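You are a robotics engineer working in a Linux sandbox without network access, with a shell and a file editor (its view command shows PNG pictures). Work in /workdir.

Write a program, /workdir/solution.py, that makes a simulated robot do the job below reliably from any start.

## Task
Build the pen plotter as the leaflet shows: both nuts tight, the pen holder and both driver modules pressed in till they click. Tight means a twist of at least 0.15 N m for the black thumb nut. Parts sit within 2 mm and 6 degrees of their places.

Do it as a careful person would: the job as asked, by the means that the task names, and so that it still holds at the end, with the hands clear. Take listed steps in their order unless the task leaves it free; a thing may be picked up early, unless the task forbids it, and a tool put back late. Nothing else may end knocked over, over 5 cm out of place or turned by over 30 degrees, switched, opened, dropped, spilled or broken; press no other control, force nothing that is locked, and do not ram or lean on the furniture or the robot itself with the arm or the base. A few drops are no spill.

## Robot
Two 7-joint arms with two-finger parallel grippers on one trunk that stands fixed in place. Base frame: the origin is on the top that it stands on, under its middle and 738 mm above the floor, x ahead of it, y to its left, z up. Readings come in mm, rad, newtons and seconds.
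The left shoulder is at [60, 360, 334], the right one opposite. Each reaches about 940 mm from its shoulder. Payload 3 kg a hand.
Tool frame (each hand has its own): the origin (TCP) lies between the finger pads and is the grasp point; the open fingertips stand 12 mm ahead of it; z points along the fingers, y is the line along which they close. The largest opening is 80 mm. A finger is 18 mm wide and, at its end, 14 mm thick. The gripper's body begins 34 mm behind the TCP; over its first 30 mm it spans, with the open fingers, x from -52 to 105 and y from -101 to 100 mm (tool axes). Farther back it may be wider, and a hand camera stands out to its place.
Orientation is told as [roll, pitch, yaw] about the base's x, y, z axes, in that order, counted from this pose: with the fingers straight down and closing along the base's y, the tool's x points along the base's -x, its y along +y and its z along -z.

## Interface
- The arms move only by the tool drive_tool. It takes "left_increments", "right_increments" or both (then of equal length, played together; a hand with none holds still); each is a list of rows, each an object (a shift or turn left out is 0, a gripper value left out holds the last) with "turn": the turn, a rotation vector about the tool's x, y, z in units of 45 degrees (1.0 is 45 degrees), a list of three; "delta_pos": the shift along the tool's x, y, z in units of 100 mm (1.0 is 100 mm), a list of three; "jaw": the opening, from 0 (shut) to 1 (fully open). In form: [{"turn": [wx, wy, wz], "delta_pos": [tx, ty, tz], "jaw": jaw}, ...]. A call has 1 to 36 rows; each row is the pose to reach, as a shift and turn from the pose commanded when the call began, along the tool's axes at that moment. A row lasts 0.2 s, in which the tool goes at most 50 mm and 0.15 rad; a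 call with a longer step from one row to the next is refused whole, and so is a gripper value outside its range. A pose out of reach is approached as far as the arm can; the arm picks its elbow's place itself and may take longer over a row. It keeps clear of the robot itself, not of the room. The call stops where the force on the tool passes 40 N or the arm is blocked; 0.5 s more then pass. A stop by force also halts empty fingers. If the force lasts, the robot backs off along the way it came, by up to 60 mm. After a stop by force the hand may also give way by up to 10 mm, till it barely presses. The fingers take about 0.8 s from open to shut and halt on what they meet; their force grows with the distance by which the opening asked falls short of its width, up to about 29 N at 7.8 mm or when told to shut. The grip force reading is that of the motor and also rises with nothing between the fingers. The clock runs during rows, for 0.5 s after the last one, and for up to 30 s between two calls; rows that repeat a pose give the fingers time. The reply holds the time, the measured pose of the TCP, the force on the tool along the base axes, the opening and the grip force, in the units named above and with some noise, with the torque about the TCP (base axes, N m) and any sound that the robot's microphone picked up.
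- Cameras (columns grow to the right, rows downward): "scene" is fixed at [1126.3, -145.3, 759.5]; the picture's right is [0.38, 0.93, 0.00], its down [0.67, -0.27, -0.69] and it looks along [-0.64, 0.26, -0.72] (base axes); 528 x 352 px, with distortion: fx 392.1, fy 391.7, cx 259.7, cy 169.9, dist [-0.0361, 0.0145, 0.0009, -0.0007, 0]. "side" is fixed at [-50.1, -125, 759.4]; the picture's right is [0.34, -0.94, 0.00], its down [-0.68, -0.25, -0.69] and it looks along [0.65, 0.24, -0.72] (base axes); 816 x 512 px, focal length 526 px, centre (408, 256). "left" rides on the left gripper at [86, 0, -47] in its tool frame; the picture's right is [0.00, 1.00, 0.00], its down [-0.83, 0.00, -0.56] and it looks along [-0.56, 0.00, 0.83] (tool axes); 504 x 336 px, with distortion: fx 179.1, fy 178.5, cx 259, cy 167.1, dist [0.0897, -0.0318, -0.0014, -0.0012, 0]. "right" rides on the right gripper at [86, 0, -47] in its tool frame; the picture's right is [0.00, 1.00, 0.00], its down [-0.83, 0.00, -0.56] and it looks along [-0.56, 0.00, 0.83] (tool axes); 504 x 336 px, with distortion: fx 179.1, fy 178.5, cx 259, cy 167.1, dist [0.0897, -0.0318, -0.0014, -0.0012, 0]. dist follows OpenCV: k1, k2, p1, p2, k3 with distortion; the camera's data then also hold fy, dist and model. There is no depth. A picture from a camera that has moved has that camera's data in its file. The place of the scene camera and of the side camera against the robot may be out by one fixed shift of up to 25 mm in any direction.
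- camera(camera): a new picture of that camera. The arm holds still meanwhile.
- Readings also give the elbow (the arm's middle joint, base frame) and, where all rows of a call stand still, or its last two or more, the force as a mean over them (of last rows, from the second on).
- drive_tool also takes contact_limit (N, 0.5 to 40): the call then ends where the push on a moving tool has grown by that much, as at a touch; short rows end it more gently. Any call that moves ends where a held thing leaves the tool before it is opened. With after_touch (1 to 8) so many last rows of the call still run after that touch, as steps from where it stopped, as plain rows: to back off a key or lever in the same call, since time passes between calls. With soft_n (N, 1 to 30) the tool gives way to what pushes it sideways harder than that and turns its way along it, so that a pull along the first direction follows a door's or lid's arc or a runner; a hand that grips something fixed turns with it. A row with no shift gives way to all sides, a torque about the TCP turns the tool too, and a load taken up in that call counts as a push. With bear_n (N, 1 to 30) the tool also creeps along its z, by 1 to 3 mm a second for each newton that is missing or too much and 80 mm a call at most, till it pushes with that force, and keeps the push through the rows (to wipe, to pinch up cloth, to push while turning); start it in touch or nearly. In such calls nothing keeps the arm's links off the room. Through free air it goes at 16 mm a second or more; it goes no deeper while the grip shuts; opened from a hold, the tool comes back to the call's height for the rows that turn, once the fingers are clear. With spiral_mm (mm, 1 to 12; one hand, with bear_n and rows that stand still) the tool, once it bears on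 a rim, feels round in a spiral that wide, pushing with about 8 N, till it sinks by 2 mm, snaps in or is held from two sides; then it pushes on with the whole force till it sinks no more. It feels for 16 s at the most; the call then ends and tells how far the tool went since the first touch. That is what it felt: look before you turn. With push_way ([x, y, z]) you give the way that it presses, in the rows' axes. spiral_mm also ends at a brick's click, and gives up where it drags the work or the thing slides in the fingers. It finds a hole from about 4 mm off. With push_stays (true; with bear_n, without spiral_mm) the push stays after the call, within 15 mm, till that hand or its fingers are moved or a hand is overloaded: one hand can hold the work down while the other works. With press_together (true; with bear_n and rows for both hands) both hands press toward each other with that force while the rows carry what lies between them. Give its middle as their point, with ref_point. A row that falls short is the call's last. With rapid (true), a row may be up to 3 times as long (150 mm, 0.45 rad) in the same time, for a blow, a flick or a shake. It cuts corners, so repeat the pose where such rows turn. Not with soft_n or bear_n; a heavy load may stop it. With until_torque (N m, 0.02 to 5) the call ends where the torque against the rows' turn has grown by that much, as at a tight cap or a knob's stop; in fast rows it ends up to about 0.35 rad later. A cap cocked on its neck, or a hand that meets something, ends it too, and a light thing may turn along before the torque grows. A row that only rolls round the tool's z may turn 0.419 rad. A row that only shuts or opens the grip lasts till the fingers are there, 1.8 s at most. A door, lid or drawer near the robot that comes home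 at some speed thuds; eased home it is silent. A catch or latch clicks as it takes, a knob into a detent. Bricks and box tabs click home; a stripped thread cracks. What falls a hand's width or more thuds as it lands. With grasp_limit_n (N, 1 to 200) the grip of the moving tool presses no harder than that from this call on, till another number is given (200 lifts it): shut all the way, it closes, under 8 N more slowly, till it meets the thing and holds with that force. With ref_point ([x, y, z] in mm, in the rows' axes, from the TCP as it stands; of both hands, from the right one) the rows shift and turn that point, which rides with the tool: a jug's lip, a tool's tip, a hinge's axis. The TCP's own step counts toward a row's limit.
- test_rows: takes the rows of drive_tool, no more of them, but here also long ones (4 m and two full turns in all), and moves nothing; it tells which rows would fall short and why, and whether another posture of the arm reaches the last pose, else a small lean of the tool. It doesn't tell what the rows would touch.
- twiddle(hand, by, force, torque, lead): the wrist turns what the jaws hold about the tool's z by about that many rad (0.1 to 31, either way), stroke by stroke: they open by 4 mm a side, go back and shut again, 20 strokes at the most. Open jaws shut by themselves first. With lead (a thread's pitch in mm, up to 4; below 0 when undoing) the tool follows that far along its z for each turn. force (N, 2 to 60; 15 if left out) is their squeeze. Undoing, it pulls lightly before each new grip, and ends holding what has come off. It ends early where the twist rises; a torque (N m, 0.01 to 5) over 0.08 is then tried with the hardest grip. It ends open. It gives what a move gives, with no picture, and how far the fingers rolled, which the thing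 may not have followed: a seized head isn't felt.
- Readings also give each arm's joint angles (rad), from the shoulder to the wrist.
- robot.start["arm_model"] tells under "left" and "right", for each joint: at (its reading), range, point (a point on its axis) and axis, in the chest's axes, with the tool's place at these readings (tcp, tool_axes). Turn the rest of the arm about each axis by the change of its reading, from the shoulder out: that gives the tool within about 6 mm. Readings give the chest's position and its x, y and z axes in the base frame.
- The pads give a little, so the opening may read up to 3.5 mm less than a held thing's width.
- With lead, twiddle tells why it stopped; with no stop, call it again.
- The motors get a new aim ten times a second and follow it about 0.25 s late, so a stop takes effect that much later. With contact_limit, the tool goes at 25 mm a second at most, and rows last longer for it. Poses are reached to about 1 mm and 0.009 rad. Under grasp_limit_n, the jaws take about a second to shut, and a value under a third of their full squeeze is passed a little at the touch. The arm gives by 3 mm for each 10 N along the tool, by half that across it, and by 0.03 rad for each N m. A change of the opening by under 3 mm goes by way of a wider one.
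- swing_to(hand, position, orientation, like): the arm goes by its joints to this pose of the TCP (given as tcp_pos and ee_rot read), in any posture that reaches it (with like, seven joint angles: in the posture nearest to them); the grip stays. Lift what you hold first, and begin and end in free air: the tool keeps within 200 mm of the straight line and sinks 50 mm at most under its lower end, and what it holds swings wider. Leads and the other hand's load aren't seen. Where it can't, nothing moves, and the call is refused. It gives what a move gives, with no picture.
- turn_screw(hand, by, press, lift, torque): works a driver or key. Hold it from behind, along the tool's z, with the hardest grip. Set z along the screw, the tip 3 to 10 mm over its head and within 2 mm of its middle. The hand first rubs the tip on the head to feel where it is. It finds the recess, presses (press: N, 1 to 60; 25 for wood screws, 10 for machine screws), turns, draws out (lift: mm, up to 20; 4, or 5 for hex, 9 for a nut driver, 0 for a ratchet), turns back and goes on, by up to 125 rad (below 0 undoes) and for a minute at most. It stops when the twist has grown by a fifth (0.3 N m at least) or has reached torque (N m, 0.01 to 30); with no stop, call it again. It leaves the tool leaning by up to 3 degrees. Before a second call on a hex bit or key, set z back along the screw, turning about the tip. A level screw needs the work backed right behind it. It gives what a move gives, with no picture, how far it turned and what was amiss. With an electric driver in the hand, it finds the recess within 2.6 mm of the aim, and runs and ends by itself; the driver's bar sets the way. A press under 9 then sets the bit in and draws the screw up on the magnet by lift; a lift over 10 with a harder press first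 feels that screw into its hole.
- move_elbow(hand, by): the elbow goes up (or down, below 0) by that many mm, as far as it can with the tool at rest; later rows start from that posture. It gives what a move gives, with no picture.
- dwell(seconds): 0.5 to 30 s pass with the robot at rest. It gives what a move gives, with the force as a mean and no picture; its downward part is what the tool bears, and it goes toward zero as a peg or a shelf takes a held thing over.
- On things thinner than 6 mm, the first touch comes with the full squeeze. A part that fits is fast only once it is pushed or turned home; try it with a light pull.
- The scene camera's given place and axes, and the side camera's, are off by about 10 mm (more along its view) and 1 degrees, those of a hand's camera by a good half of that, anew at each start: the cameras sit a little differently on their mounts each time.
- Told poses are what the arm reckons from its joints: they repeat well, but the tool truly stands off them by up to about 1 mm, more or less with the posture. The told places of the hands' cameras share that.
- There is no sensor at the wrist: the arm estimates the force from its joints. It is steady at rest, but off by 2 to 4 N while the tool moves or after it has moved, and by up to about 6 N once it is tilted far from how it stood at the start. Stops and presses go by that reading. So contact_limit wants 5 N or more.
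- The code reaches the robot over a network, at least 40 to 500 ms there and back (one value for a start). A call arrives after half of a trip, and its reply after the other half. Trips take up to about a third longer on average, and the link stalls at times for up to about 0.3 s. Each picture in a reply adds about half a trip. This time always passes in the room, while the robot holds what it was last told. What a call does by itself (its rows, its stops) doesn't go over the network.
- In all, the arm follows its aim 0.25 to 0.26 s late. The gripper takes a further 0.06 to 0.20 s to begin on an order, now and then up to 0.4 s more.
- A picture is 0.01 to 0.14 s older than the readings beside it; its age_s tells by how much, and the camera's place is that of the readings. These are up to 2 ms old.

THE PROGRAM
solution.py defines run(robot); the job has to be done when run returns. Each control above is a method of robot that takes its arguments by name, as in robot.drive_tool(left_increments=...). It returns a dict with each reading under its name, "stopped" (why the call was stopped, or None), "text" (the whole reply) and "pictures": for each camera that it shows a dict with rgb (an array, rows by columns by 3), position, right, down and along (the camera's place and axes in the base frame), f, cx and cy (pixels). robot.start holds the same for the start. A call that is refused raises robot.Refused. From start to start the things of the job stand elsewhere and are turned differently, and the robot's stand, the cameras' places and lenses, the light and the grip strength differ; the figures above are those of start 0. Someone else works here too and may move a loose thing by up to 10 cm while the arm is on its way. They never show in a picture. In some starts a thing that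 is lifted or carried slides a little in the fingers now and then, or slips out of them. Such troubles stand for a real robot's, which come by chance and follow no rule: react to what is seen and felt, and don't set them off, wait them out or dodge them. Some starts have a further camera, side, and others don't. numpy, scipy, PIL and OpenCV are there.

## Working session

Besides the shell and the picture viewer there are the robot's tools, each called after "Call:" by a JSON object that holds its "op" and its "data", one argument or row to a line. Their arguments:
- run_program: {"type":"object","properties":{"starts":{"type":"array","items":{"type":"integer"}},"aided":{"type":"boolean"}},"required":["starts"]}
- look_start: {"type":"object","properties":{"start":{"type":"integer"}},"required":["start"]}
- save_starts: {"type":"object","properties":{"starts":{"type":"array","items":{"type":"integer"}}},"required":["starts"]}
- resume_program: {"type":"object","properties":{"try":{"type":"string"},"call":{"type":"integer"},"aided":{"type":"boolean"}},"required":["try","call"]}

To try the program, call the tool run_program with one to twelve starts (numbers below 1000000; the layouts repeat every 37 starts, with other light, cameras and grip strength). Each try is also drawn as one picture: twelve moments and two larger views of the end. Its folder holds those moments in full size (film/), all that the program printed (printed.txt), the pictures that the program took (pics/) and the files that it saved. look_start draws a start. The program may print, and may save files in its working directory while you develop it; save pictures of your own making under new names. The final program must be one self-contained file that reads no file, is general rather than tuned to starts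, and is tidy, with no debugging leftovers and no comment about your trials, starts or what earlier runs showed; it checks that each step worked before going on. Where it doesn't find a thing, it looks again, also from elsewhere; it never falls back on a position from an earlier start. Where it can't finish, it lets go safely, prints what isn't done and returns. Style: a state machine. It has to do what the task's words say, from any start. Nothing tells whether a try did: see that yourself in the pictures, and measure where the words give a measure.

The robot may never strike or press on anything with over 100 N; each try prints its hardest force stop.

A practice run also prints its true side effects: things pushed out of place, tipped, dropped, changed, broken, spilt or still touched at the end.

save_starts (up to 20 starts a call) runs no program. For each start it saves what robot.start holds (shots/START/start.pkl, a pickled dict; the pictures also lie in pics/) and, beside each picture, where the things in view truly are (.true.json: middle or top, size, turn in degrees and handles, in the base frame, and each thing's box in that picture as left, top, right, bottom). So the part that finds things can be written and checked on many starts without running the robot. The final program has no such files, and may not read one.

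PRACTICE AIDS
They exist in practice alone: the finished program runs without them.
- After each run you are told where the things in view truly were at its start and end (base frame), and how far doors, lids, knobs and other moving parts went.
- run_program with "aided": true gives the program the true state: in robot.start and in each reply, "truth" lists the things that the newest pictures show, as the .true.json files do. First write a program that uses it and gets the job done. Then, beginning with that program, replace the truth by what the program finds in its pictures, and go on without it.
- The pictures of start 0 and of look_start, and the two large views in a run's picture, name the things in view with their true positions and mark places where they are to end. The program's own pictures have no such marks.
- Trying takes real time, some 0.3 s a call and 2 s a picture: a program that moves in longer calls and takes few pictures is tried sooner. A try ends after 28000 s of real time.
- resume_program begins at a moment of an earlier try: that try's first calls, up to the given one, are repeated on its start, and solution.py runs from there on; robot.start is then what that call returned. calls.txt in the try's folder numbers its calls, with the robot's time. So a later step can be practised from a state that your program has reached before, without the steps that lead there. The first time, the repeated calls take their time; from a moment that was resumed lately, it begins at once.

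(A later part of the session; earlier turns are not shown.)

```bash
cd /workdir; cat src/h_plan.py src/i_job.py
```

```text
# ----------------------------------------------------------------------------
# Planning: grips and ways that keep the arm clear of everything on the bench
# ----------------------------------------------------------------------------

PLAY = 10
PITCHES = (0, 7, -7, 13, -13, 19, -19, 26, -26, 34, 42)
ARM_RADIUS = 60
CARRY_HEIGHT = 112
AWKWARD = 35
HUB = (480, 70)


@dataclass
class Plan:
    """How a part is moved: the tool's pose in the part's frame, and the part's pose at both ends."""
    arm: Arm
    pinch: Pinch
    grip: np.ndarray
    source_turn: float
    target_turn: float
    cost: float
    key: tuple


def grips_of(kind):
    """All grips on a kind of part as (cost, pinch, the tool's pose in the part's frame), the handiest first."""
    grips = []
    for pinch, pitch in itertools.product(kind.pinches, PITCHES):
        headings = (0,) if kind.symmetry == ROUND else (90, -90) if pinch.across == 'x' else (0, 180)
        for (rank, shift), floor, heading in itertools.product(enumerate(pinch.shifts), pinch.floors, headings):
            angle = np.radians(pitch)
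            height = floor + 12 * np.cos(angle) + 9.5 * abs(np.sin(angle))
            x, y = pinch.centre + shift * (Y if pinch.across == 'x' else X)[:2]
            tool = hand_pose(x, y, pinch.height, heading, pitch)
            tool = tool @ pose(z=(pinch.height - height) / np.cos(angle))
            cost = pinch.cost + 1.5 * rank + 2.5 * (floor - pinch.floors[0]) + abs(pitch) * (0.4 if pitch > 0 else 0.6)
            grips.append((cost, pinch, tool))
    return sorted(grips, key=lambda grip: grip[0])


def hand_clearance(tool, hand, cloud):
    """How far the hand stands off the bench top and the points of the cloud."""
    points = apply(inv(tool), cloud[norm(cloud - apply(tool, (20, 0, -70)), axis=1) < 175])
    low, high = hand.boxes[:, 0], hand.boxes[:, 1]
    lowest = tool[2, 3] + np.minimum(low * tool[2, :3], high * tool[2, :3]).sum(1).min()
    return min(lowest - MAT_TOP, hand.distances(points).min() if len(points) else np.inf)


def arm_clearance(arm, joints, cloud):
    """How far the wrist and the forearm stand off the points of the cloud."""
    tool, points, _ = arm.kinematics(joints)
    corners = [apply(tool, (0, 0, -175)), apply(tool, (0, 0, -240)), points[5], points[3]]
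    cloud = cloud[cloud[:, 2] > min(corner[2] for corner in corners) - ARM_RADIUS - 30]
    least = np.inf
    for a, b in zip(corners, corners[1:]):
        share = np.clip((cloud - a) @ (b - a) / ((b - a) @ (b - a)), 0, 1)
        least = min(least, norm(cloud - a - np.outer(share, b - a), axis=1).min(initial=np.inf))
    return least - ARM_RADIUS


def stance_cost(arm, tool, width, cloud, rise):
    """What speaks against coming straight down to this pose with the fingers open round `width`."""
    if norm(apply(tool, WRIST) - arm.shoulder) > 810:
        return np.inf
    hand = hand_shape(min(FULL_OPEN, width + PLAY))
    hand.boxes[0, 1, 1], hand.boxes[2, 0, 1] = -width / 2, width / 2
    if hand_clearance(tool, hand, cloud) < 0.7:
        return np.inf
    room = min(hand_clearance(raised(tool, lift), hand, cloud) for lift in (6, 22, 38, 54, 70, 86))
    joints = arm.posture(tool) if room > 2.5 else None
    if joints is None or arm.posture(raised(tool, rise), joints) is None or arm_clearance(arm, joints, cloud) < 12:
        return np.inf
    to_limits = np.minimum(joints - arm.limits[:, 0], arm.limits[:, 1] - joints).min()
    return 2.5 * max(0, 7 - room) + 20 * max(0, 0.3 - to_limits) + 0.02 * abs(heading_of(tool) + 20)


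def best_stance(arm, kind, T, pinch, grip, cloud):
    """The least cost of holding a part in the pose T by a grip, and the turn of a round part that gives it."""
    turns = np.arange(0, 360, 15) - yaw_of(T) if kind.symmetry == ROUND else (0,)
    rise = max(40, CARRY_HEIGHT - T[2, 3])
    return min((stance_cost(arm, T @ pose(yaw=turn) @ grip, pinch.width, cloud, rise), turn) for turn in turns)


class Mover:
    """Plans the moves of one part; what is worked out for the place where it lies is kept."""

    def __init__(self, bench, part, arms, setbacks, *absent):
        self.part, self.arms, self.setbacks = part, arms, setbacks
        self.cloud = bench.cloud(part, *absent)
        self.pickups = {}

    def plan(self, target, upright=False, source=None):
        """The best plan to the target from where the part lies, or from `source`; None if there is none."""
        kind, best = self.part.kind, None
        for (rank, arm), (index, (cost, pinch, grip)) in itertools.product(
                enumerate(self.arms), enumerate(grips_of(kind))):
            key = arm.side, index
            cost += 25 * rank + sum(n * (10 + 20 * (key == other)) for (part, other), n in self.setbacks.items()
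                                    if part is self.part and other[0] == arm.side)
            if (upright and lean_of(grip @ DOWN) > 1) or (best and cost >= best.cost):
                continue
            if source is None and key not in self.pickups:
                self.pickups[key] = best_stance(arm, kind, self.part.T, pinch, grip, self.cloud)
            pickup = self.pickups[key] if source is None else best_stance(arm, kind, source, pinch, grip, self.cloud)
            if cost + pickup[0] < (best.cost if best else np.inf):
                delivery = best_stance(arm, kind, target, pinch, grip, self.cloud)
                cost += pickup[0] + delivery[0]
                if cost < (best.cost if best else np.inf):
                    best = Plan(arm, pinch, grip, pickup[1], delivery[1], cost, key)
        return best


def next_move(bench, left, right, step, setbacks):
    """The part to move for a step, where to, and how: to its seat, else to a free spot, else a neighbour aside."""
    seat, upright = bench.seat(step), step.fastening == 'screw'
    pen = bench.of_kind(PEN)[0]
    parts = [part for part in bench.of_kind(step.kind) if not part.step]
    if step.kind is MODULE:
        parts.sort(key=lambda part: norm(part.middle - pen.middle))
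    direct = [(part, step, Mover(bench, part, [left], setbacks).plan(seat, upright)) for part in parts]
    direct = [move for move in direct if move[2]]
    if step.kind is not MODULE:
        direct.sort(key=lambda move: move[2].cost)
    if direct and direct[0][2].cost < AWKWARD:
        return direct[0]
    for part in parts if step.kind.rest is ON_MAT else ():
        mover, later = Mover(bench, part, [left, right], setbacks), Mover(bench, part, [left], {})
        for spot in bench.free_spots(part, yaw_of(step.kind.rest) + yaw_of(bench.base.T)):
            plan = mover.plan(spot) if norm((spot - part.T)[:3, 3]) > 15 else None
            if plan and later.plan(seat, upright, spot):
                return part, Step('stopover', part.kind, None, spot, 0), plan
    for part in parts:
        loose = [thing for thing in bench.known(part, *bench.plotter()) if thing.kind.pinches and
                 thing.kind.rest is ON_MAT and norm(thing.middle - part.middle) < 120 + thing.kind.size / 2]
        loose.sort(key=lambda thing: norm(thing.middle - part.middle))
        for absent in [[thing] for thing in loose] + list(itertools.combinations(loose, 2)):
            plan = Mover(bench, part, [left], setbacks, *absent).plan(seat, upright)
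            for thing in absent if plan and plan.cost < AWKWARD else ():
                mover = Mover(bench, thing, [left, right], setbacks)
                for spot in bench.free_spots(thing, yaw_of(thing.T)):
                    aside = mover.plan(spot) if norm(spot[:3, 3] - part.middle) > 130 else None
                    if aside:
                        return thing, Step('aside', thing.kind, None, spot, 0), aside
    return direct[0] if direct else None


def way(arm, goal, cloud, floor):
    """Corners of a way from the hand's pose up, across and down to the goal, with the TCP above `floor`."""
    hand = hand_shape(FULL_OPEN)
    hub = (HUB[0], HUB[1] * np.sign(arm.shoulder[1]))
    for height in np.arange(floor, 430, 30):
        first, last = (raised(T, max(0, height - T[2, 3])) for T in (arm.aim, goal))
        middle = max(height, min(first[2, 3], last[2, 3]))
        for turns in ([], [outward(arm, first, last)], [frame(T[:3, :3], (*hub, middle)) for T in (first, last)]):
            corners = [first, *turns, last]
            poses = [T for a, b in zip(corners, corners[1:]) for T in arm.line(a, b, 30)]
            if all(hand_clearance(T, hand, cloud) > 8 for T in poses[:-1]) and reachable(arm, poses, cloud):
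                return corners + [goal]
    raise Trouble(f'the {arm.side} hand finds no clear way')


def outward(arm, start, goal):
    """A pose between two others, at a comfortable distance from the shoulder."""
    poses = arm.line(start, goal, 30)
    middle = poses[len(poses) // 2]
    offset = (middle[:3, 3] - arm.shoulder) * (1, 1, 0)
    return shifted(middle, offset * (480 / norm(offset) - 1))


def reachable(arm, poses, cloud):
    joints = None
    for T in poses[::-3][::-1]:
        joints = arm.posture(T, joints)
        if joints is None or arm_clearance(arm, joints, cloud) < 10:
            return False
    return True


# ----------------------------------------------------------------------------
# The job, as a state machine: each state is a method that gives the next one
# ----------------------------------------------------------------------------

PARKED = {'left': hand_pose(600, 330, 400), 'right': hand_pose(450, -480, 330)}
SURVEY = [(650, 110, 270, 0, 0), (720, 170, 260, -90, 10), (520, 200, 260, -90, 10), (330, 190, 260, -90, 10),
          (420, 110, 260, -170, 10), (330, 100, 260, -5, 10), (520, 90, 280, 85, 15)]
CALIBRATION = [(380, 0, 240, 0, 10), (480, -40, 240, 90, 15), (560, 20, 220, 170, 10)]
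MOST_TRIES = 9
SEATED = 2.0


class Job:
    def __init__(self, robot):
        self.robot = robot
        self.left, self.right = Arm(robot, 'left'), Arm(robot, 'right')
        self.bench = Bench(robot)
        self.arm = self.left
        self.due = self.step = self.part = self.plan = self.hold = self.hold_seen = None
        self.tries, self.setbacks = Counter(), Counter()
        self.state = self.survey

    def run(self):
        while self.state:
            log('==', self.state.__name__, self.step and self.step.name)
            checkpoint(self, self.state)
            try:
                self.state = self.state()
            except (Trouble, self.robot.Refused) as trouble:
                print(f'{self.state.__name__}: {trouble}')
                log('TROUBLE', trouble)
                self.state = self.recover if self.may_try() and self.state != self.give_up else None

    def may_try(self):
        """Counts a try at the step that is due, and tells whether it is still allowed."""
        name = self.due.name if self.due else 'survey'
        self.tries[name] += 1
        return self.tries[name] <= MOST_TRIES

    # Moving

    def travel(self, goal, floor, step=35, **options):
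        arm = self.arm
        arm.lift_elbow()
        arm.move(*way(arm, goal, self.bench.cloud(arm.load), floor), step=step, **options)
        log('  elbow %.0f' % arm.elbow_side(arm.kinematics(arm.joints)[1])[0], arm.joints)

    def use(self, arm):
        """Parks the other arm, and measures this one's camera if that is yet to be done."""
        if arm is not self.arm:
            self.travel(PARKED[self.arm.side], 300, 45)
            self.arm = arm
        if not arm.calibrated:
            views = self.look_from(CALIBRATION)
            quality = self.bench.adjust(views, self.bench.known(), (12, 9, 7, 5, 3, 2, 1.5), 0.3, arm.mount)
            log('calibrated', quality, to_twist(arm.mount.T))
            if quality < SURE:
                raise Trouble(f'the {arm.side} camera does not show what was expected')
            arm.calibrated = True

    def look_from(self, places):
        views = []
        for place in places:
            self.travel(camera_at(*place), 180, 45, opening=FULL_OPEN)
            views.append(self.bench.view(self.arm))
        return views

    # Finding and planning

    def survey(self):
        left = self.left
        self.right.move(PARKED['right'], step=45)
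        left.move(raised(left.aim, 380 - left.aim[2, 3]), hand_pose(600, 150, 380), step=45)
        quality = self.bench.take_stock(self.look_from(SURVEY), left)
        log('stock', quality, to_twist(left.mount.T), [t.kind.name for t in self.bench.things if t.lost])
        if quality < SURE:
            raise Trouble('the pictures of the bench do not agree')
        left.calibrated = True
        return self.choose

    def search(self):
        bench = self.bench
        self.use(self.left)
        lost = [thing for thing in bench.things if thing.lost]
        for thing in lost:
            if thing.lost and thing.T is not None:
                x, y = np.clip(thing.middle[:2], (380, 20), (700, 200))
                views = self.look_from([(x - 40, y, 250, 0, 0), (x, y + 40, 250, -90, 0)])
                u, v = thing.middle[:2]
                bench.find(views, [t for t in lost if t.lost], (u - 220, u + 220, v - 220, v + 220))
        if any(thing.lost for thing in lost):
            bench.find(self.look_from(SURVEY), [thing for thing in lost if thing.lost])
        missing = [thing.kind.name for thing in lost if thing.lost]
        if missing:
            raise Trouble(f'not found: {", ".join(missing)}')
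        return self.choose

    def choose(self):
        bench = self.bench
        self.due = next((step for step in STEPS if not bench.mounted(step.name)), None)
        if self.due is None:
            return self.finish
        if not self.may_try():
            return self.give_up
        if any(thing.lost for thing in bench.things):
            return self.search
        move = next_move(bench, self.left, self.right, self.due, self.setbacks)
        if move is None:
            print(f'no clear grip for the {self.due.name}')
            return self.give_up
        self.part, self.step, self.plan = move
        log('plan %.0f' % self.plan.cost, self.plan.arm.side, self.part.kind.name, self.step.name, self.plan.pinch.across, self.plan.grip[:3, 3], 'heading %.0f pitch %.0f turns %.0f %.0f' % (heading_of(self.plan.grip), np.degrees(np.arcsin(self.plan.grip[2, 0])), self.plan.source_turn, self.plan.target_turn), bench.seat(self.step)[:3, 3])
        return self.approach

    # Picking up

    def grasp_pose(self):
        return self.part.T @ pose(yaw=self.plan.source_turn) @ self.plan.grip

    def approach(self):
        self.use(self.plan.arm)
        arm, part, pinch = self.arm, self.part, self.plan.pinch
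        hover = raised(self.grasp_pose(), max(40, CARRY_HEIGHT - part.T[2, 3] - pinch.floors[0]))
        close = max(15, part.kind.cloud[:, 2].max() - pinch.floors[0] + 8)
        self.travel(hover, CARRY_HEIGHT + 15, opening=FULL_OPEN)
        for height, opening in ((close, FULL_OPEN), (close, min(FULL_OPEN, pinch.width + PLAY))):
            self.bench.check(self.bench.view(arm), part)
            if any(thing.lost for thing in self.bench.things):
                return self.search
            arm.move(raised(self.grasp_pose(), height), step=20, opening=opening)
        return self.grasp

    def grasp(self):
        arm, part, plan = self.arm, self.part, self.plan
        goal = self.grasp_pose()
        if arm.feel(goal, 4) and arm.tool[2, 3] > goal[2, 3] + 1.5:
            raise Trouble('the fingers met something on their way down')
        arm.set_opening(0)
        if not -4 < arm.gap - plan.pinch.width < 2:
            raise Trouble(f'the fingers closed to {arm.gap:.0f} mm')
        centred = shifted(goal, goal[:3, 1] * ((arm.tool - goal)[:3, 3] @ goal[:3, 1]))
        self.hold = inv(arm.tool) @ centred @ pose(yaw=0) @ inv(plan.grip)
        arm.load, arm.load_gap, self.hold_seen = part, arm.gap, None
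        self.look_at_load()
        arm.move(raised(arm.aim, 8 + RACK_DEPTH.get(part.kind, 4)), step=5)
        return self.carry

    def look_at_load(self):
        """Takes a picture, and follows the part if it has slid in the fingers."""
        arm, part = self.arm, self.part
        view = self.bench.view(arm)
        slide = Unknown(np.eye(4), spread((1.5, 0.5, 2), (0.5, 4, 0 if part.kind.symmetry == ROUND else 1)))
        sights = self.bench.sights([view], part, view.hand + [slide, self.hold])
        fit(sights, [slide], (5, 3, 2, 1.5))
        quality = merit(sights)[0]
        keep_picture(view, sights)
        if self.hold_seen is None:
            self.hold_seen = slide.T @ self.hold
        change = slide.T @ self.hold @ inv(self.hold_seen)
        log('  load %.2f' % quality, to_twist(slide.T) * [1, 1, 1, 57, 57, 57], 'change', to_twist(change) * [1, 1, 1, 57, 57, 57])
        if abs(arm.gap - arm.load_gap) > 3:
            raise Trouble('the part has left the fingers')
        if apart(change, np.eye(4))[0] > 1.2 or apart(change, np.eye(4))[1] > 2.5:
            log('  SLID')
        part.T = arm.tool @ self.hold
        return view

    # Putting in place

    def seated_tool(self):
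        return self.bench.seat(self.step) @ pose(yaw=self.plan.target_turn) @ inv(self.hold)

    def height_left(self):
        return (self.arm.tool @ self.hold)[2, 3] - self.bench.seat(self.step)[2, 3]

    def carry(self):
        arm = self.arm
        hang = arm.tool[2, 3] - (arm.tool @ self.hold)[2, 3]
        self.travel(raised(self.seated_tool(), self.step.stroke + 16), CARRY_HEIGHT + hang + 8, step=25)
        return self.align

    def align(self):
        for above in (4, 2) if self.step.parent else (4,):
            view = self.look_at_load()
            if self.step.parent and self.bench.measure_plotter(view) < SURE:
                raise Trouble('the plotter is not where it was')
            self.arm.move(raised(self.seated_tool(), self.step.stroke + above), step=6)
        return self.insert

    def push(self, force, seconds, **options):
        arm = self.arm
        rows = [arm.aim] * int(seconds * 5)
        reply = self.robot.drive_tool(**arm.increments(rows), bear_n=force, push_way=list(-arm.aim[2, :3]), **options)
        return arm.read(reply)

    def insert(self):
        arm, step = self.arm, self.step
        entered = max(-2, step.stroke - 9)
        touched = arm.feel(raised(self.seated_tool(), entered), 1.2, 8)
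        log('  left %.1f' % self.height_left(), (arm.tool - self.seated_tool())[:2, 3])
        if touched and self.height_left() > step.stroke - 2.5 and step.parent:
            self.push(10, 1.5)
            log('  pushed %.1f' % self.height_left(), (arm.tool - self.seated_tool())[:2, 3])
            if self.height_left() > step.stroke - 2.5 and step.fastening != 'screw':
                self.push(10, 1, spiral_mm=3)
                log('  spiral %.1f' % self.height_left(), (arm.tool - self.seated_tool())[:2, 3])
        for _ in range(3):
            if self.height_left() > SEATED and not step.fastening:
                if arm.feel(raised(arm.tool, -self.height_left() - 2), 3, 10) and self.height_left() > SEATED:
                    self.push(10, 1.5)
                log('  on %.1f' % self.height_left(), (arm.tool - self.seated_tool())[:2, 3])
        if self.height_left() > SEATED and not step.fastening:
            raise Trouble(f'the {step.name} does not go in')
        return {'click': self.click, 'screw': self.screw}.get(step.fastening, self.release)

    def click(self):
        self.push(25, 2)
        log('  clicked %.1f' % self.height_left())
        return self.release

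    def screw(self):
        arm = self.arm
        self.bench.view(arm)
        for _ in range(4):
            reply = arm.read(self.robot.twiddle(hand=arm.side, by=25, lead=1.0, torque=0.25))
            log('  twiddle %.1f' % self.height_left(), (arm.tool - self.seated_tool())[:2, 3])
            self.bench.view(arm)
            if reply['stopped']:
                break
        return self.release

    def release(self):
        arm, part, step, bench = self.arm, self.part, self.step, self.bench
        arm.set_opening(min(FULL_OPEN, self.plan.pinch.width + PLAY))
        arm.load, part.T = None, bench.seat(step)
        arm.move(raised(arm.aim, 30), step=10)
        if step.parent:
            part.step = step
            view = bench.view(arm)
            bench.measure_plotter(view)
            quality, shown, T = bench.try_at([view], part, part.T, (5, 3, 2, 1.5), 0.5, 2, 3)
            log('  seated', '%.2f %.2f' % (quality, shown), to_twist(inv(bench.seat(step)) @ T) * [1, 1, 1, 57, 57, 57])
        return self.choose

    # Ending and recovering

    def recover(self):
        arm = self.arm
        if not self.left.calibrated:
            return self.survey
        if arm.load and abs(arm.gap - arm.load_gap) < 3:
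            arm.move(raised(arm.aim, 10), step=5)
            return self.carry
        if arm.load:
            arm.load.T = arm.tool @ self.hold
            arm.load.lost, arm.load = True, None
        if self.plan:
            self.setbacks[self.part, self.plan.key] += 1
            arm.set_opening(min(FULL_OPEN, max(arm.gap, self.plan.pinch.width + PLAY)))
        arm.move(raised(arm.aim, max(0, 60 - arm.aim[2, 3])), step=8)
        return self.choose

    def finish(self):
        self.use(self.left)
        self.travel(hand_pose(*HUB, 300), 200)
        return None

    def give_up(self):
        print('not done:', ', '.join(step.name for step in STEPS if not self.bench.mounted(step.name)))
        return self.finish


def run(robot):
    Job(robot).run()
```

View /workdir/start0/pics/000_scene.png

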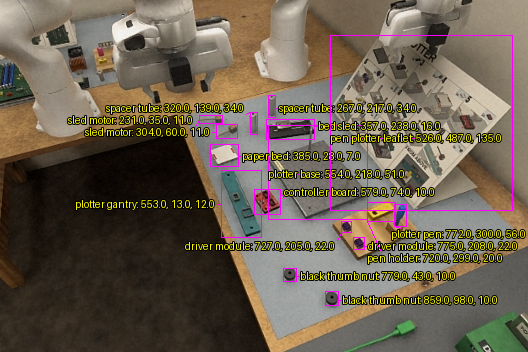

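```bash
cd /workdir; ls runs; for f in lg.sh sm.py sl.py see.py off.py pl.py tape.py ed.py; do echo "--- $f"; cat dev/$f; done
```

```text
003_start1
004_start0
005_start0
006_start0
007_start0
008_start0
009_start0
009_start1
009_start11
009_start13
009_start2
009_start5
009_start7
009_start9
010_start1
011_start1
012_start1
013_start1
014_start1
015_start2
015_start3
015_start4
016_start10
016_start11
016_start12
016_start5
016_start6
016_start7
016_start8
016_start9
--- lg.sh
#!/bin/bash
# lg.sh RUN [from-call] [to-call] : compact log
f=$(ls -d /workdir/runs/$1* | head -1)/log.txt
awk -v a=${2:-0} -v b=${3:-99999} '{ if ($1 ~ /^#[0-9]+/) n=substr($1,2)+0; if (n>=a && n<=b) print }' $f | grep -v "camera left\|camera right" | sed -e 's/ hardest press of base[^N]*N//; s/ stops so far: [0-9]*//; s/stopped in row \([0-9]*\) ([a-z]* hand): the force on the tool changed.*/TOUCH \1/; s/  */ /g; s/\[ /[/g; s/ \]/]/g; s/contact_limit/cl/; s/push_way=\[[^]]*\]//'
--- sm.py
# sm.py RUN... : what is notable in runs
from tape import *
import re
for run in sys.argv[1:]:
  for d in sorted(glob.glob('/workdir/runs/'+run+'*')):
    L=open(d+'/log.txt').read().split('\n'); print('=====',d.split('/')[-1],L[-2][:30]); n=0; step=''; side=0; j3=0
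    for l in L:
        m=re.match(r'\s*#(\d+)',l); n=int(m.group(1)) if m else n
        if l.startswith('plan'): step=l.split('[')[0][5:]
        l=re.sub(r' +',' ',l).strip(); show=None
        if l.startswith('elbow'):
            v=l.replace('[',' ').replace(']',' ').split(); side=max(side,abs(float(v[1]))); j3=max(j3,abs(float(v[4])))
        if l.startswith(('TROUBLE','== search','NOTE','Traceback')) or 'Error' in l: show=l
        elif 'twiddle hand' in l: show='tw '+l.split('gap')[1][5:]
        elif 'heard' in l and 'snap' not in l or 'leant' in l or 'REFUSED' in l or 'move_elbow' in l or 'passed' in l: show=l[-150:]
        elif l.startswith('seated'):
            v=[float(x) for x in l.replace('[',' ').replace(']',' ').split()[1:]]
            if v[0]<0.6 or max(map(abs,v[2:5]))>1.7 or abs(v[7])>3: show=l
        elif l.startswith('plotter') and float(l.split()[1])<0.68: show=l
        if show: print('  ',n,step,'|',show[:170])
    print('   elbow side %.0f j3 %.2f'%(side,j3),'snaps',sum('snap' in l and 'heard' in l for l in L),'calls',n)
--- sl.py
# in-hand motion from truth
from tape import *
def inhand(d,verbose=True):
    T=tape(d); ref=None; last={}
    for n,(name,kw,rep) in enumerate(T):
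        if not isinstance(rep,dict) or 'left_tcp_pos' not in rep or name=='start': continue
        side='right' if 'right_increments' in kw else 'left'
        tool=frame(Rotation.from_euler('xyz',rep[side+'_ee_rot']).as_matrix(),rep[side+'_tcp_pos'])@DOWN
        rows=kw.get(side+'_increments',[]); th=[t for t in rep.get('truth') or [] if t['name'] in NAMES and t['name'] not in('plotter base','pen plotter leaflet')]
        if rows and rows[-1].get('jaw') is not None:
            ref=None
            if rows[-1]['jaw']==0 and th:
                t=min(th,key=lambda t:norm(np.array(t['centre'])-tool[:3,3])-(25 if 'motor' in t['name'] else 0)); ref=(t['name'],apply(inv(tool),t['centre']),rep[side+'_finger_gap'],t['tilt'])
        elif ref and th:
            c=[t for t in th if t['name']==ref[0]]
            if not c: continue
            t=min(c,key=lambda t:norm(apply(inv(tool),t['centre'])-ref[1])); p=apply(inv(tool),t['centre']); heard=[l for l in rep['text'].split('\n') if 'heard' in l]
            if norm(p-ref[1])>2.2 or abs(t['tilt']-ref[3])>2 or abs(rep[side+'_finger_gap']-ref[2])>1:
                print(d,n,ref[0],'tool',tool[:3,3].round(),'moved',(p-ref[1]).round(1),'at',t['centre'],'yaw',t['yaw'],'tilt',t['tilt'],'gap',ref[2],rep[side+'_finger_gap'],heard,(rep['stopped'] or '')[:110])
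                ref=(ref[0],p,rep[side+'_finger_gap'],t['tilt']) if rep[side+'_finger_gap']>2 else None
for d in sorted(glob.glob('/workdir/runs/'+sys.argv[1]+'*')): inhand(d.split('/')[-1])
--- see.py
# see.py RUN out.png [crop x0,y0,x1,y1 in rotated 1x pixels] calls...   (f123 = overlay, 123 = raw)
import sys,glob,re,cv2,numpy as np; sys.path.insert(0,'/workdir/dev')
from mont import mont
def pics(run):
    calls=[int(m.group(1)) for m in re.finditer(r'#(\d+) camera',open(run+'/log.txt').read())]
    files=[f for f in sorted(glob.glob(run+'/pics/*.png')) if not f.split('/')[-1].startswith('000_')]
    return dict(zip(calls[::-1],files[::-1]))
if __name__=='__main__':
    run=glob.glob('/workdir/runs/'+sys.argv[1]+'*')[0]; a=sys.argv[2:]; box=(0,0,504,336); sc=2
    if ',' in a[0]: box=list(map(int,a[0].split(','))); a=a[1:]; sc=3 if box[2]-box[0]<260 else 2
    P=pics(run); ims=[]
    for n in a:
        if n[0]=='f': im=cv2.resize(cv2.imread(run+'/fit%03d.jpg'%int(n[1:])),None,fx=sc/3,fy=sc/3,interpolation=cv2.INTER_AREA)
        else:
            im=cv2.imread(P[int(n)]); im=(255*(im/255)**0.7).astype(np.uint8)
            if 'left' in P[int(n)] or 'right' in P[int(n)]: im=im[::-1,::-1]
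            im=cv2.resize(im,None,fx=sc,fy=sc,interpolation=cv2.INTER_CUBIC)
        im=np.ascontiguousarray(im[box[1]*sc:box[3]*sc,box[0]*sc:box[2]*sc]); cv2.putText(im,n,(4,16),0,0.6,(0,255,255),2); ims.append(im)
    cv2.imwrite('/workdir/v/see.png',mont(ims,min(len(ims),max(1,1600//ims[0].shape[1]))))
--- off.py
import sys,pickle,glob,os,json,time; sys.path.insert(0,'/workdir/dev')
SRC=''.join(open(f).read() for f in sorted(glob.glob('/workdir/src/*.py')))
exec(compile(SRC,'SRC','exec'))
from mont import mont
from truth import truth
np.set_printoptions(precision=2,suppress=True,linewidth=170)
def picture(f):
    p=json.load(open(f[:-4]+'.json')); p['rgb']=cv2.imread(f)[:,:,::-1]; return p
def mkview(f,mount,gap=80,slack=(0.4,0.06)):
    v=View(picture(f)); v.name=f
    v.tool=v.told@inv(CAMERA); v.slack=Unknown(np.eye(4),spread(*slack))
    v.links=[v.tool,v.slack,CAMERA,mount]; v.blockers=[(hand_shape(gap),[v.tool,v.slack])]
    return v
def draw(v,sights,sc=3,box=None):
    im=cv2.resize((255*(v.rgb/255)**0.7).astype(np.uint8)[:,:,::-1],None,fx=sc,fy=sc,interpolation=cv2.INTER_CUBIC)
    for s in sights:
        if s.view is not v or not len(s.points): continue
        uv=v.pixels(apply(s.to_camera(),s.points))[0]; m=s.misfit()
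        for (x,y),mm,st in zip(uv,m,s.strength):
            col=(0,255,0) if abs(mm)<0.8 and st>LEAST_EDGE else (0,0,255)
            cv2.circle(im,(int(((x+.5)*sc-.5)*16),int(((y+.5)*sc-.5)*16)),12,col,-1,cv2.LINE_AA,4)
    if box is not None: im=im[max(0,box[1])*sc:box[3]*sc,max(0,box[0])*sc:box[2]*sc]
    return np.ascontiguousarray(im[::-1,::-1])
def ortho(v,T,x0,x1,y0,y1,z,res):
    xs,ys=np.meshgrid(np.arange(x0,x1,res),np.arange(y1,y0,-res))
    uv,ins=v.project(apply(T,np.stack([xs,ys,0*xs+z],-1)))
    im=(255*(np.clip(v.sample(v.rgb,uv),0,255)/255)**0.7).astype(np.uint8)[:,:,::-1]*ins[...,None].astype(np.uint8)
    return np.ascontiguousarray(im)
def grid(im,x0,x1,y0,y1,res,step=10):
    for x in range(int(np.ceil(x0/step)*step),int(x1),step):
        u=int(round((x-x0)/res)); cv2.line(im,(u,0),(u,6),(0,255,255)); cv2.putText(im,str(x),(u-8,18),0,0.35,(0,255,255))
        for y in range(int(np.ceil(y0/step)*step),int(y1),step): cv2.circle(im,(u,int(round((y1-y)/res))),1,(0,255,255),-1)
    for y in range(int(np.ceil(y0/step)*step),int(y1),step):
        w=int(round((y1-y)/res)); cv2.putText(im,str(y),(2,w+3),0,0.35,(0,255,255))
    return im
NAMES={'plotter base':'base','bed sled':'sled','paper bed':'bed','plotter gantry':'gantry','sled motor':'motor','spacer tube':'spacer','controller board':'controller','plotter pen':'pen','black thumb nut':'nut','driver module':'module','pen holder':'holder','pen plotter leaflet':'leaflet'}
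def true_poses(things):
    out=[]
    for t in things:
        k=NAMES.get(t['name'])
        if k is None: continue
        T=pose(t['centre'][0],t['centre'][1],t['foot_top_z'][0],t['yaw'])
        if k=='base': T=raised(T,16)
        if k=='nut' and T[2,3]<2: T[2,3]=2
        if k=='motor': T=T@pose(0,24.5)
        if k=='leaflet': T=T@pose(0,-96,1,roll=63)
        out.append((k,T))
        if k=='holder': out.append(('rack',raised(T@pose(24,-31),-6)))
    return out
VERBOSE=[False]
def log(*a):
    if VERBOSE[0]: print(*a)
--- pl.py
from off import *
from types import SimpleNamespace as NS
for s in map(int,sys.argv[1:]):
    t0=time.time(); robot=NS(start=pickle.load(open(f'../shots/{s}/start.pkl','rb')))
    J=Job(robot); B=J.bench; B.mat=np.array([[170,-90],[885,-90],[885,400],[170,400]],np.float32)
    for k,T in true_poses(truth(s)):
        t=next(t for t in B.things if t.kind.name==k and t.T is None); B.put(t,T)
    line=''
    for step in STEPS:
        for n in range(4):
            m=next_move(B,J.left,J.right,step,{})
            if m is None: line+=' [%s NO]'%step.name; part=next(t for t in B.of_kind(step.kind) if not t.step); break
            part,st,p=m
            if p.cost>16 or st is not step: line+=' %s%s%s %.0f:%s%.0f/%.0f'%('' if st is step else st.name[:4]+'-','R-'*(p.arm.side=='right'),part.kind.name[:3],p.cost,p.pinch.across,heading_of(p.grip),np.degrees(np.arcsin(p.grip[2,0])))
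            if st is step: break
            part.T=st.seat
        part.T=B.seat(step); part.step=step
    print(s,'%.0fs'%(time.time()-t0),line,flush=True)
--- tape.py
from off import *
from types import SimpleNamespace as NS
def tape(run):
    f=open(glob.glob('/workdir/runs/'+run+'*')[0]+'/tape.pkl','rb'); out=[]
    while True:
        try: out.append(pickle.load(f))
        except EOFError: return out
--- ed.py
def sub(p,a,b):
    p='/workdir/src/'+p; s=open(p).read(); assert s.count(a)==1,(p,s.count(a),a); open(p,'w').write(s.replace(a,b))
```

```bash
cd /workdir; ls runs/015_start3 | head -20; grep -n "==\|twiddle\|clicked\|heard\|seated\|left \|pushed\| on " runs/015_start3/log.txt | grep -v "#.*left=" | cut -c1-170 | sed -n 1,400p | grep -v "== \(approach\|grasp\|carry\|align\|choose\|insert\)" | head -120
```

```text
calls.txt
ck
film
film.png
fit026.jpg
fit029.jpg
fit031.jpg
fit036.jpg
fit044.jpg
fit047.jpg
fit049.jpg
fit054.jpg
fit063.jpg
fit066.jpg
fit068.jpg
fit073.jpg
fit081.jpg
fit084.jpg
fit086.jpg
fit092.jpg
1:== survey None
17:  #11 t=18 move_elbow hand=left by=200 [330.3 113.1 198.5] [  0.1  10.1 -89.9] F [ 1.8  0.6 -1.2] gap 80.0 left hand out of reach, approached as far as the arm can: ro
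54:plan 8 left sled sled y [ -5.01 -18.    25.07] heading -0 pitch 7 turns 0 0 [526.42 141.1   18.  ]
90:  left -0.3 [ 0.06 -0.18]
91:== release sled
96:  seated 0.96 0.96 [-0.15  0.22  0.33  0.   -0.    0.19]
98:plan 9 left motor sled motor y [ 1.32  0.   25.77] heading -0 pitch 7 turns 0 0 [550.11 185.73  26.  ]
134:  left -0.4 [ 0.35 -0.34]
135:== release sled motor
140:  seated 0.81 1.00 [ 0.32  0.42  0.49 -0.   -0.   -0.42]
142:plan 1 left bed paper bed y [ 0.   0.  13.5] heading -0 pitch 0 turns 0 0 [516.77 124.9   40.  ]
179:  left -0.2 [ 0.36 -0.27]
180:== release paper bed
185:  seated 0.99 1.00 [-0.06  0.39  0.33  0.   -0.    0.1 ]
187:plan 7 left controller controller y [-7.17  0.   14.57] heading -0 pitch -7 turns 0 0 [579.49  76.45  18.  ]
223:  left 0.3 [-0.19 -0.21]
224:== release controller
230:  seated 0.94 0.93 [-0.27  0.4  -0.16  0.    0.   -0.25]
232:plan 6 left module right module x [ 0.   0.  24.2] heading 90 pitch 0 turns 0 0 [594.5   79.87  27.  ]
272:  left 3.4 [0.59 0.11]
273:== click right module
276:  clicked -0.1
277:== release right module
284:  seated 0.93 0.99 [ 0.46 -0.02 -0.12 -0.    0.   -0.31]
286:plan 0 left module left module y [ 0.   0.  24.2] heading -0 pitch 0 turns 0 0 [567.47  85.22  27.  ]
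323:  left 3.6 [ 0.21 -0.48]
324:== click left module
327:  clicked -0.5
328:== release left module
335:  seated 0.80 0.99 [-0.1  -0.07  0.72  0.   -0.   -0.75]
337:plan 8 left spacer left spacer y [ 1.11  0.   59.83] heading -0 pitch 13 turns 330 357 [446.97 189.34  18.  ]
375:  left 73.5 [-0.06  0.2 ]
378:  on -0.1 [-0.06 -0.4 ]
379:== release left spacer
385:  seated 0.86 0.97 [-0.12 -0.31  0.01  0.   -0.    0.  ]
387:plan 18 left spacer right spacer y [ 5.65  0.   61.27] heading -0 pitch 42 turns 330 357 [619.18 151.44  18.  ]
422:  left 73.2 [-0.5   0.21]
425:  on -0.7 [-0.4  -0.19]
426:== release right spacer
431:  seated 0.93 0.87 [ 0.03 -0.52 -3.29  0.   -0.    0.  ]
433:plan 0 left gantry gantry y [ 2.   0.  13.5] heading -0 pitch 0 turns 0 0 [533.59 170.    82.  ]
469:  left 9.3 [-0.03 -0.67]
472:  on 0.1 [ 0.17 -0.67]
473:== release gantry
478:  seated 0.89 0.97 [ 0.25  0.1   0.04  0.   -0.   -0.07]
480:plan 0 left nut left nut y [ 0.  0. 15.] heading -0 pitch 0 turns 345 357 [447.17 189.03  92.  ]
521:  left 6.6 [-0.09 -0.06]
523:  pushed 6.5 [-0.09 -0.06]
524:== screw left nut
526:  #207 t=425 twiddle hand=left by=25 lead=1.0 torque=0.25 [447.4 188.  110.7] [  0.3   0.9 144.5] F [ 0.   1.  -1.3] gap 36.0 fingers rolled: 19.199 strokes: 7
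530:  twiddle 4.2 [ 0.81 -0.66]
532:  #209 t=488 twiddle hand=left by=25 lead=1.0 torque=0.25 [446.2 188.4 107.9] [  0.8   0.4 144. ] F [ 0.7  0.6 -0.5] gap 36.2 fingers rolled: 15.708 strokes: 6
534:  twiddle 1.4 [-0.39 -0.26]
536:  #211 t=515 twiddle hand=left by=25 lead=1.0 torque=0.25 [446.4 187.8 107.1] [  0.6   0.1 179.5] F [ 0.9  1.4 -0.4] gap 37.0 fingers rolled: 2.618 strokes: 3 stopped
541:  twiddle 0.6 [-0.19 -0.86]
543:== release left nut
548:  seated 0.90 1.00 [-0.37 -0.11 -0.26  0.   -0.   -0.  ]
550:plan 23 left nut stopover y [ 7.45  0.   18.27] heading -0 pitch 42 turns 150 87 [740. -40.   2.]
584:  left 0.2 [0.76 0.35]
585:== release stopover
590:plan 0 left nut right nut y [ 0.  0. 15.] heading -0 pitch 0 turns 357 357 [618.66 151.46  92.  ]
632:  left 6.3 [ 0.07 -0.12]
634:  pushed 6.3 [ 0.17 -0.12]
635:== screw right nut
637:  #249 t=642 twiddle hand=left by=25 lead=1.0 torque=0.25 [619.  151.9 112. ] [ -0.2  -0.1 114.4] F [1.1 1.7 1. ] gap 36.2 fingers rolled: 19.722 strokes: 7
639:  twiddle 5.7 [-0.13 -0.52]
641:  #251 t=704 twiddle hand=left by=25 lead=1.0 torque=0.25 [618.6 152.6 109.5] [  0.1   0.5 113.6] F [ 0.7  0.1 -1.5] gap 36.0 fingers rolled: 15.708 strokes: 6
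644:  twiddle 3.2 [-0.53  0.18]
646:  #253 t=749 twiddle hand=left by=25 lead=1.0 torque=0.25 [616.8 150.  109.9] [   0.1    0.3 -115.9] F [ 1.4  1.6 -0.3] gap 57.0 fingers rolled: 3.857 strokes: 4 stop
659:  twiddle 3.6 [-2.33 -2.42]
661:== release right nut
666:  seated 0.84 1.00 [ 0.35  0.13  0.05 -0.    0.    0.  ]
668:plan 5 left motor gantry motor x [ 0.    0.05 20.57] heading 90 pitch 7 turns 0 0 [577.03 163.96  92.  ]
708:  left -0.4 [ 1.01 -0.32]
709:== release gantry motor
715:  seated 0.87 0.98 [-0.72  0.36  0.2   0.   -0.    0.11]
717:plan 10 left holder pen holder y [-5.58  0.   25.83] heading -0 pitch -13 turns 0 0 [519.38 142.04  92.  ]
761:  left 5.1 [ 0.5  -1.37]
762:== click pen holder
766:  clicked -1.8
767:== release pen holder
774:  seated 0.86 0.98 [-0.04 -0.73 -0.13  0.    0.   -2.28]
776:plan 0 left pen pen y [ 0.  0. 82.] heading -0 pitch 0 turns 345 358 [514.62 123.59  53.  ]
811:  left 54.6 [ 0.41 -0.4 ]
815:  on -1.2 [0.31 0.  ]
816:== release pen
822:  seated 0.44 0.78 [ 0.16 -0.25  0.    0.   -0.    0.17]
824:== finish pen
```

```bash
cd /workdir; dev/lg.sh 015_start3 203 213 | cut -c1-420; echo ......; dev/lg.sh 015_start3 249 256 | cut -c1-420; echo ......; dev/lg.sh 015_start2 200 235 | grep -i "twiddle" | cut -c1-500; tail -5 runs/015_start3/calls.txt | cut -c1-200; ls runs/015_start3 | grep -v fit
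```

```text
 #203 t=358 left=2 [447. 188.6 116.3] [0.2 -0.1 -15.3] F [-0.8 0.8 0.1] gap 22.5
 TRUE black thumb nut [448.0, 188.0, 109.0] 12.0 0 [101.0, 117.0]
== insert left nut
 #204 t=360 left=10 cl=8 [446.5 188.6 113.1] [0.2 0. -15.3] F [-0.6 0.5 -1.5] gap 22.8 TOUCH 4
 TRUE plotter base [527.0, 141.0, 51.0] -12.0 0 [2.0, 100.0]
 TRUE bed sled [528.0, 141.0, 32.0] -12.0 0 [18.0, 46.0]
 TRUE sled motor [546.0, 161.0, 35.0] -12.0 0 [26.0, 44.0]
 TRUE black thumb nut [447.0, 188.0, 105.0] 12.0 0 [98.0, 113.0]
 left 6.6 [-0.09 -0.06]
 #205 t=362 left=7 bear_n=10  [446.5 188.6 113.] [0.2 -0.1 -15.3] F [-4.6 2.5 9.4] gap 22.8
 pushed 6.5 [-0.09 -0.06]
== screw left nut
 #207 t=425 twiddle hand=left by=25 lead=1.0 torque=0.25 [447.4 188. 110.7] [0.3 0.9 144.5] F [0. 1. -1.3] gap 36.0 fingers rolled: 19.199 strokes: 7
 TRUE black thumb nut [447.0, 188.0, 102.0] -3.0 0 [95.0, 110.0]
 TRUE driver module [569.0, 85.0, 38.0] -12.0 0 [27.0, 48.0]
 TRUE driver module [596.0, 79.0, 38.0] -12.0 0 [27.0, 48.0]
 twiddle 4.2 [0.81 -0.66]
 #209 t=488 twiddle hand=left by=25 lead=1.0 torque=0.25 [446.2 188.4 107.9] [0.8 0.4 144.] F [0.7 0.6 -0.5] gap 36.2 fingers rolled: 15.708 strokes: 6
 TRUE black thumb nut [447.0, 188.0, 100.0] 177.0 0 [92.0, 107.0]
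 twiddle 1.4 [-0.39 -0.26]
 #211 t=515 twiddle hand=left by=25 lead=1.0 torque=0.25 [446.4 187.8 107.1] [0.6 0.1 179.5] F [0.9 1.4 -0.4] gap 37.0 fingers rolled: 2.618 strokes: 3 stopped: the twist at the wrist rose to the torque asked for
 TRUE paper bed [518.0, 124.0, 45.0] -12.0 0 [40.0, 49.0]
 TRUE spacer tube [447.0, 187.0, 50.0] -14.0 0 [18.0, 82.0]
 TRUE spacer tube [618.0, 151.0, 50.0] 30.0 0 [18.0, 82.0]
 TRUE black thumb nut [447.0, 188.0, 99.0] -13.0 0 [92.0, 107.0]
 twiddle 0.6 [-0.19 -0.86]
== release left nut
 #213 t=516 left=1 [446.4 187.8 107.1] [0.6 0.1 179.5] F [1.2 1.5 -0.5] gap 34.0
......
 #249 t=642 twiddle hand=left by=25 lead=1.0 torque=0.25 [619. 151.9 112.] [-0.2 -0.1 114.4] F [1.1 1.7 1.] gap 36.2 fingers rolled: 19.722 strokes: 7
 TRUE black thumb nut [619.0, 152.0, 102.0] -142.0 0 [95.0, 110.0]
 twiddle 5.7 [-0.13 -0.52]
 #251 t=704 twiddle hand=left by=25 lead=1.0 torque=0.25 [618.6 152.6 109.5] [0.1 0.5 113.6] F [0.7 0.1 -1.5] gap 36.0 fingers rolled: 15.708 strokes: 6
 TRUE controller board [581.0, 77.0, 26.0] -12.0 0 [18.0, 34.0]
 TRUE black thumb nut [619.0, 152.0, 100.0] 38.0 0 [92.0, 107.0]
 twiddle 3.2 [-0.53 0.18]
 #253 t=749 twiddle hand=left by=25 lead=1.0 torque=0.25 [616.8 150. 109.9] [0.1 0.3 -115.9] F [1.4 1.6 -0.3] gap 57.0 fingers rolled: 3.857 strokes: 4 stopped: the twist at the wrist rose to the torque asked for
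 TRUE plotter base [525.0, 139.0, 51.0] -12.0 0 [2.0, 100.0]
 TRUE bed sled [525.0, 139.0, 32.0] -12.0 0 [18.0, 46.0]
 TRUE paper bed [516.0, 123.0, 45.0] -12.0 0 [40.0, 49.0]
 TRUE plotter gantry [532.0, 168.0, 92.0] -12.0 0 [82.0, 102.0]
 TRUE sled motor [544.0, 159.0, 35.0] -12.0 0 [26.0, 44.0]
 TRUE spacer tube [446.0, 186.0, 50.0] -14.0 0 [18.0, 82.0]
 TRUE spacer tube [617.0, 150.0, 50.0] 30.0 0 [18.0, 82.0]
 TRUE controller board [579.0, 75.0, 26.0] -12.0 0 [18.0, 34.0]
 TRUE black thumb nut [445.0, 187.0, 99.0] -13.0 0 [92.0, 107.0]
 TRUE black thumb nut [617.0, 150.0, 99.0] -121.0 0 [92.0, 107.0]
 TRUE driver module [567.0, 84.0, 38.0] -12.0 0 [27.0, 48.0]
 TRUE driver module [594.0, 78.0, 38.0] -12.0 0 [27.0, 48.0]
 twiddle 3.6 [-2.33 -2.42]
== release right nut
 #255 t=750 left=1 [616.9 150. 109.9] [0.1 0.2 -115.9] F [1.4 1.7 -0.5] gap 34.0
 #256 t=752 left=4 [616.6 150.2 139.4] [0.1 0.3 -115.9] F [0.7 0.9 -1.] gap 34.0
......
 #224 t=482 twiddle hand=left by=25 lead=1.0 torque=0.25 [454.4 216.7 108.] [-0.1 -0.4 144.6] F [-0.1 0.3 0.8] gap 37.6 fingers rolled: 19.199 strokes: 7
 twiddle 1.6 [-0.98 -0.31]
 #226 t=502 twiddle hand=left by=25 lead=1.0 torque=0.25 [455.2 214. 107.4] [0.2 0.1 -85.8] F [-0.4 0.3 1.1] gap 37.6, the hardest at 40 N stopped: the force on the tool passed its limit at 40 N (the readings are from after the stop); the commanded pose is now the measured one fingers rolled: 3.142 strokes: 2
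 twiddle 1.0 [-0.18 -3.01]
312 843.0 s drive_tool
313 844.0 s drive_tool
314 845.6 s drive_tool
315 845.7 s camera
316 848.6 s drive_tool
calls.txt
ck
film
film.png
log.txt
pics
printed.txt
solution.py
tape.pkl
```

View /workdir/runs/015_start3/film.png

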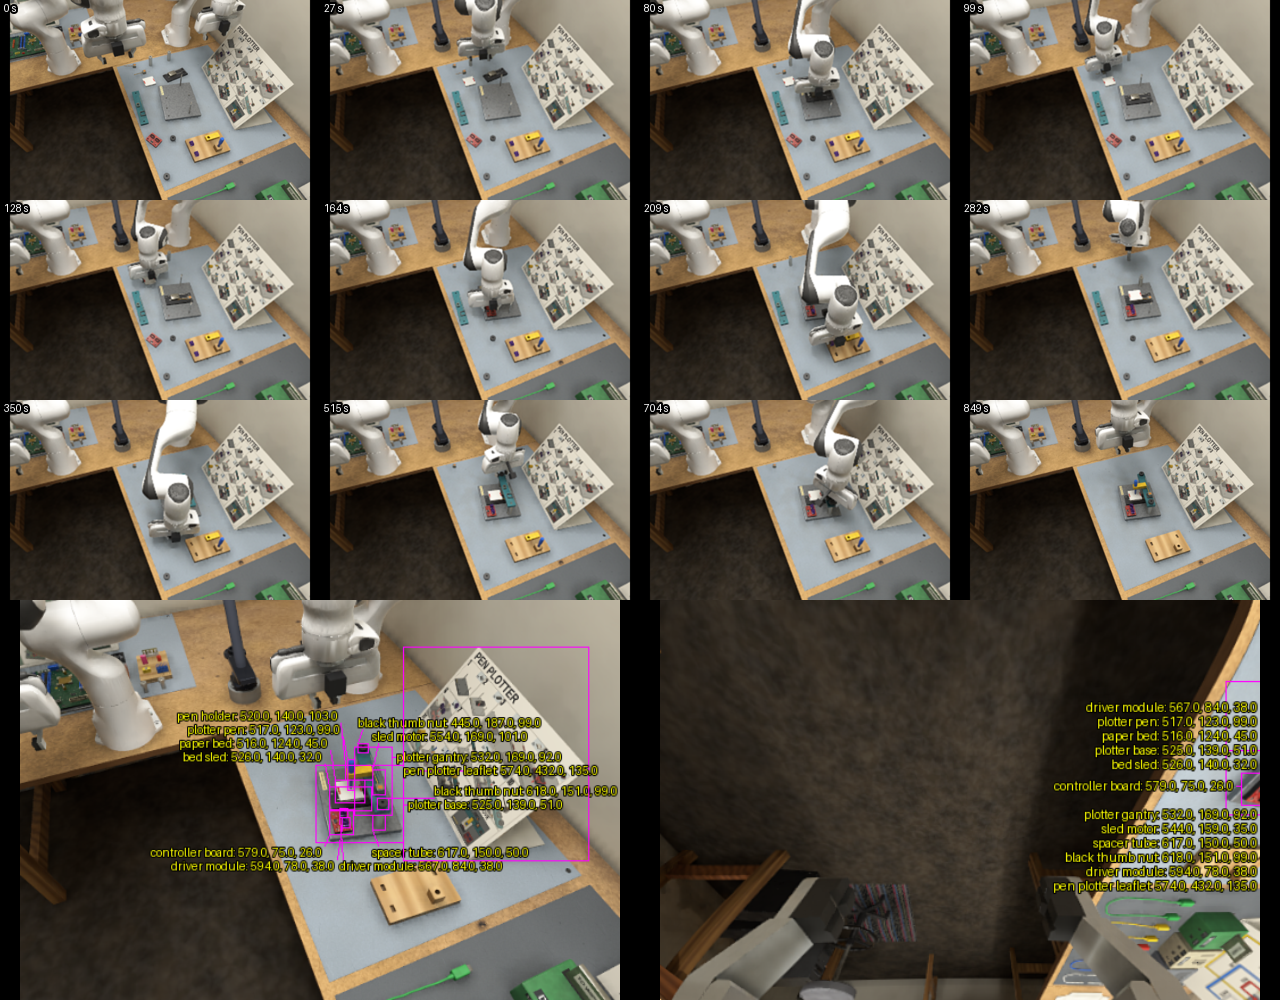

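```bash
cd /workdir; cat dev/sliptest.py; cd dev; export OMP_NUM_THREADS=1 OPENBLAS_NUM_THREADS=1; python3 sl.py 016 | cut -c1-250; for s in 5 6 7 8 9 10 11 12; do tail -1 ../runs/016_start$s/log.txt; tail -1 ../runs/016_start$s/calls.txt; done
```

```text
NAMES={'plotter base':'base','bed sled':'sled','paper bed':'bed','plotter gantry':'gantry','sled motor':'motor','spacer tube':'spacer','controller board':'controller','plotter pen':'pen','black thumb nut':'nut','driver module':'module','pen holder':'holder','pen plotter leaflet':'leaflet'}
def true_poses(things):
    out=[]
    for t in things:
        k=NAMES.get(t['name'])
        if k is None: continue
        T=pose(t['centre'][0],t['centre'][1],t['foot_top_z'][0],t['yaw'])
        if k=='base': T=raised(T,16)
        if k=='motor': T=T@pose(0,24.5)
        if k=='leaflet': T=T@pose(0,-96,1,roll=63)
        out.append((k,T))
        if k=='holder': out.append(('rack',raised(T@pose(24,-31),-6)))
    return out
def _run(robot):
    J=Job(robot); B=J.bench; A=J.left
    for k,T in true_poses(robot.start['truth']):
        t=next((t for t in B.things if t.kind.name==k and t.T is None),None)
        if t: B.put(t,T)
    J.right.move(PARKED['right'],step=45); A.move(raised(A.aim,380-A.aim[2,3]),hand_pose(600,150,380),step=45)
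    for kind in (BED,MOTOR,CONTROLLER,SPACER,GANTRY,MODULE,PEN):
        part=min((t for t in B.of_kind(kind) if t.T is not None),key=lambda t:abs(norm(t.middle-A.shoulder)-600),default=None)
        plan=part and Mover(B,part,[A],{}).plan(part.T)
        if not plan: continue
        log('== ',kind.name)
        try:
            g=part.T@pose(yaw=plan.source_turn)@plan.grip; w=plan.pinch.width
            J.travel(g,130,opening=min(80,w+10)); A.set_opening(0); A.load=part; gap=A.gap
            A.move(raised(g,40),step=10); A.move(raised(g,115),step=25)
            J.travel(frame(g[:3,:3],(480,60,g[2,3]+115)),g[2,3]+115,step=25)
            if abs(A.gap-gap)>2: log('NOTE dropped'); robot.camera(camera='left'); A.load=None; continue
            J.travel(raised(g,42),g[2,3]+115,step=25)
            A.feel(raised(g,-4),4,8); A.load=None; A.set_opening(min(80,w+10)); A.move(raised(A.aim,40))
        except Trouble as e:
            log('TROUBLE',e); A.load=None; A.set_opening(min(80,w+10))
016_start10 43 plotter gantry tool [510.  28. 131.] moved [ -3.8  -6.9 107.2] at [512.0, 22.0, 20.0] yaw 4.0 tilt 90 gap 35.4 0.0 [] 
016_start5 8 paper bed tool [344.  52.  59.] moved [-1.3 -0.2  6.2] at [344.0, 53.0, 44.0] yaw -1.0 tilt 1 gap 57.3 56.8 [] 
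016_start8 26 controller board tool [672.  15.  63.] moved [54.7 14.  39.9] at [616.0, 13.0, 18.0] yaw -153.0 tilt 159 gap 41.0 0.0 [] stopped in row 13 (left hand): the held thing left the tool; the commanded pose is now the measured one
016_start9 26 controller board tool [694. -47.  58.] moved [0.6 0.2 2.3] at [695.0, -47.0, 50.0] yaw 19.0 tilt 1 gap 41.0 40.7 [] 
real time 114
60 144.3 s drive_tool
real time 122
56 134.6 s drive_tool
real time 125
59 142.3 s drive_tool
real time 131
65 159.3 s drive_tool
real time 134
67 159.8 s drive_tool
real time 133
64 167.8 s drive_tool
real time 153
69 167.7 s drive_tool
real time 151
67 188.7 s drive_tool
```

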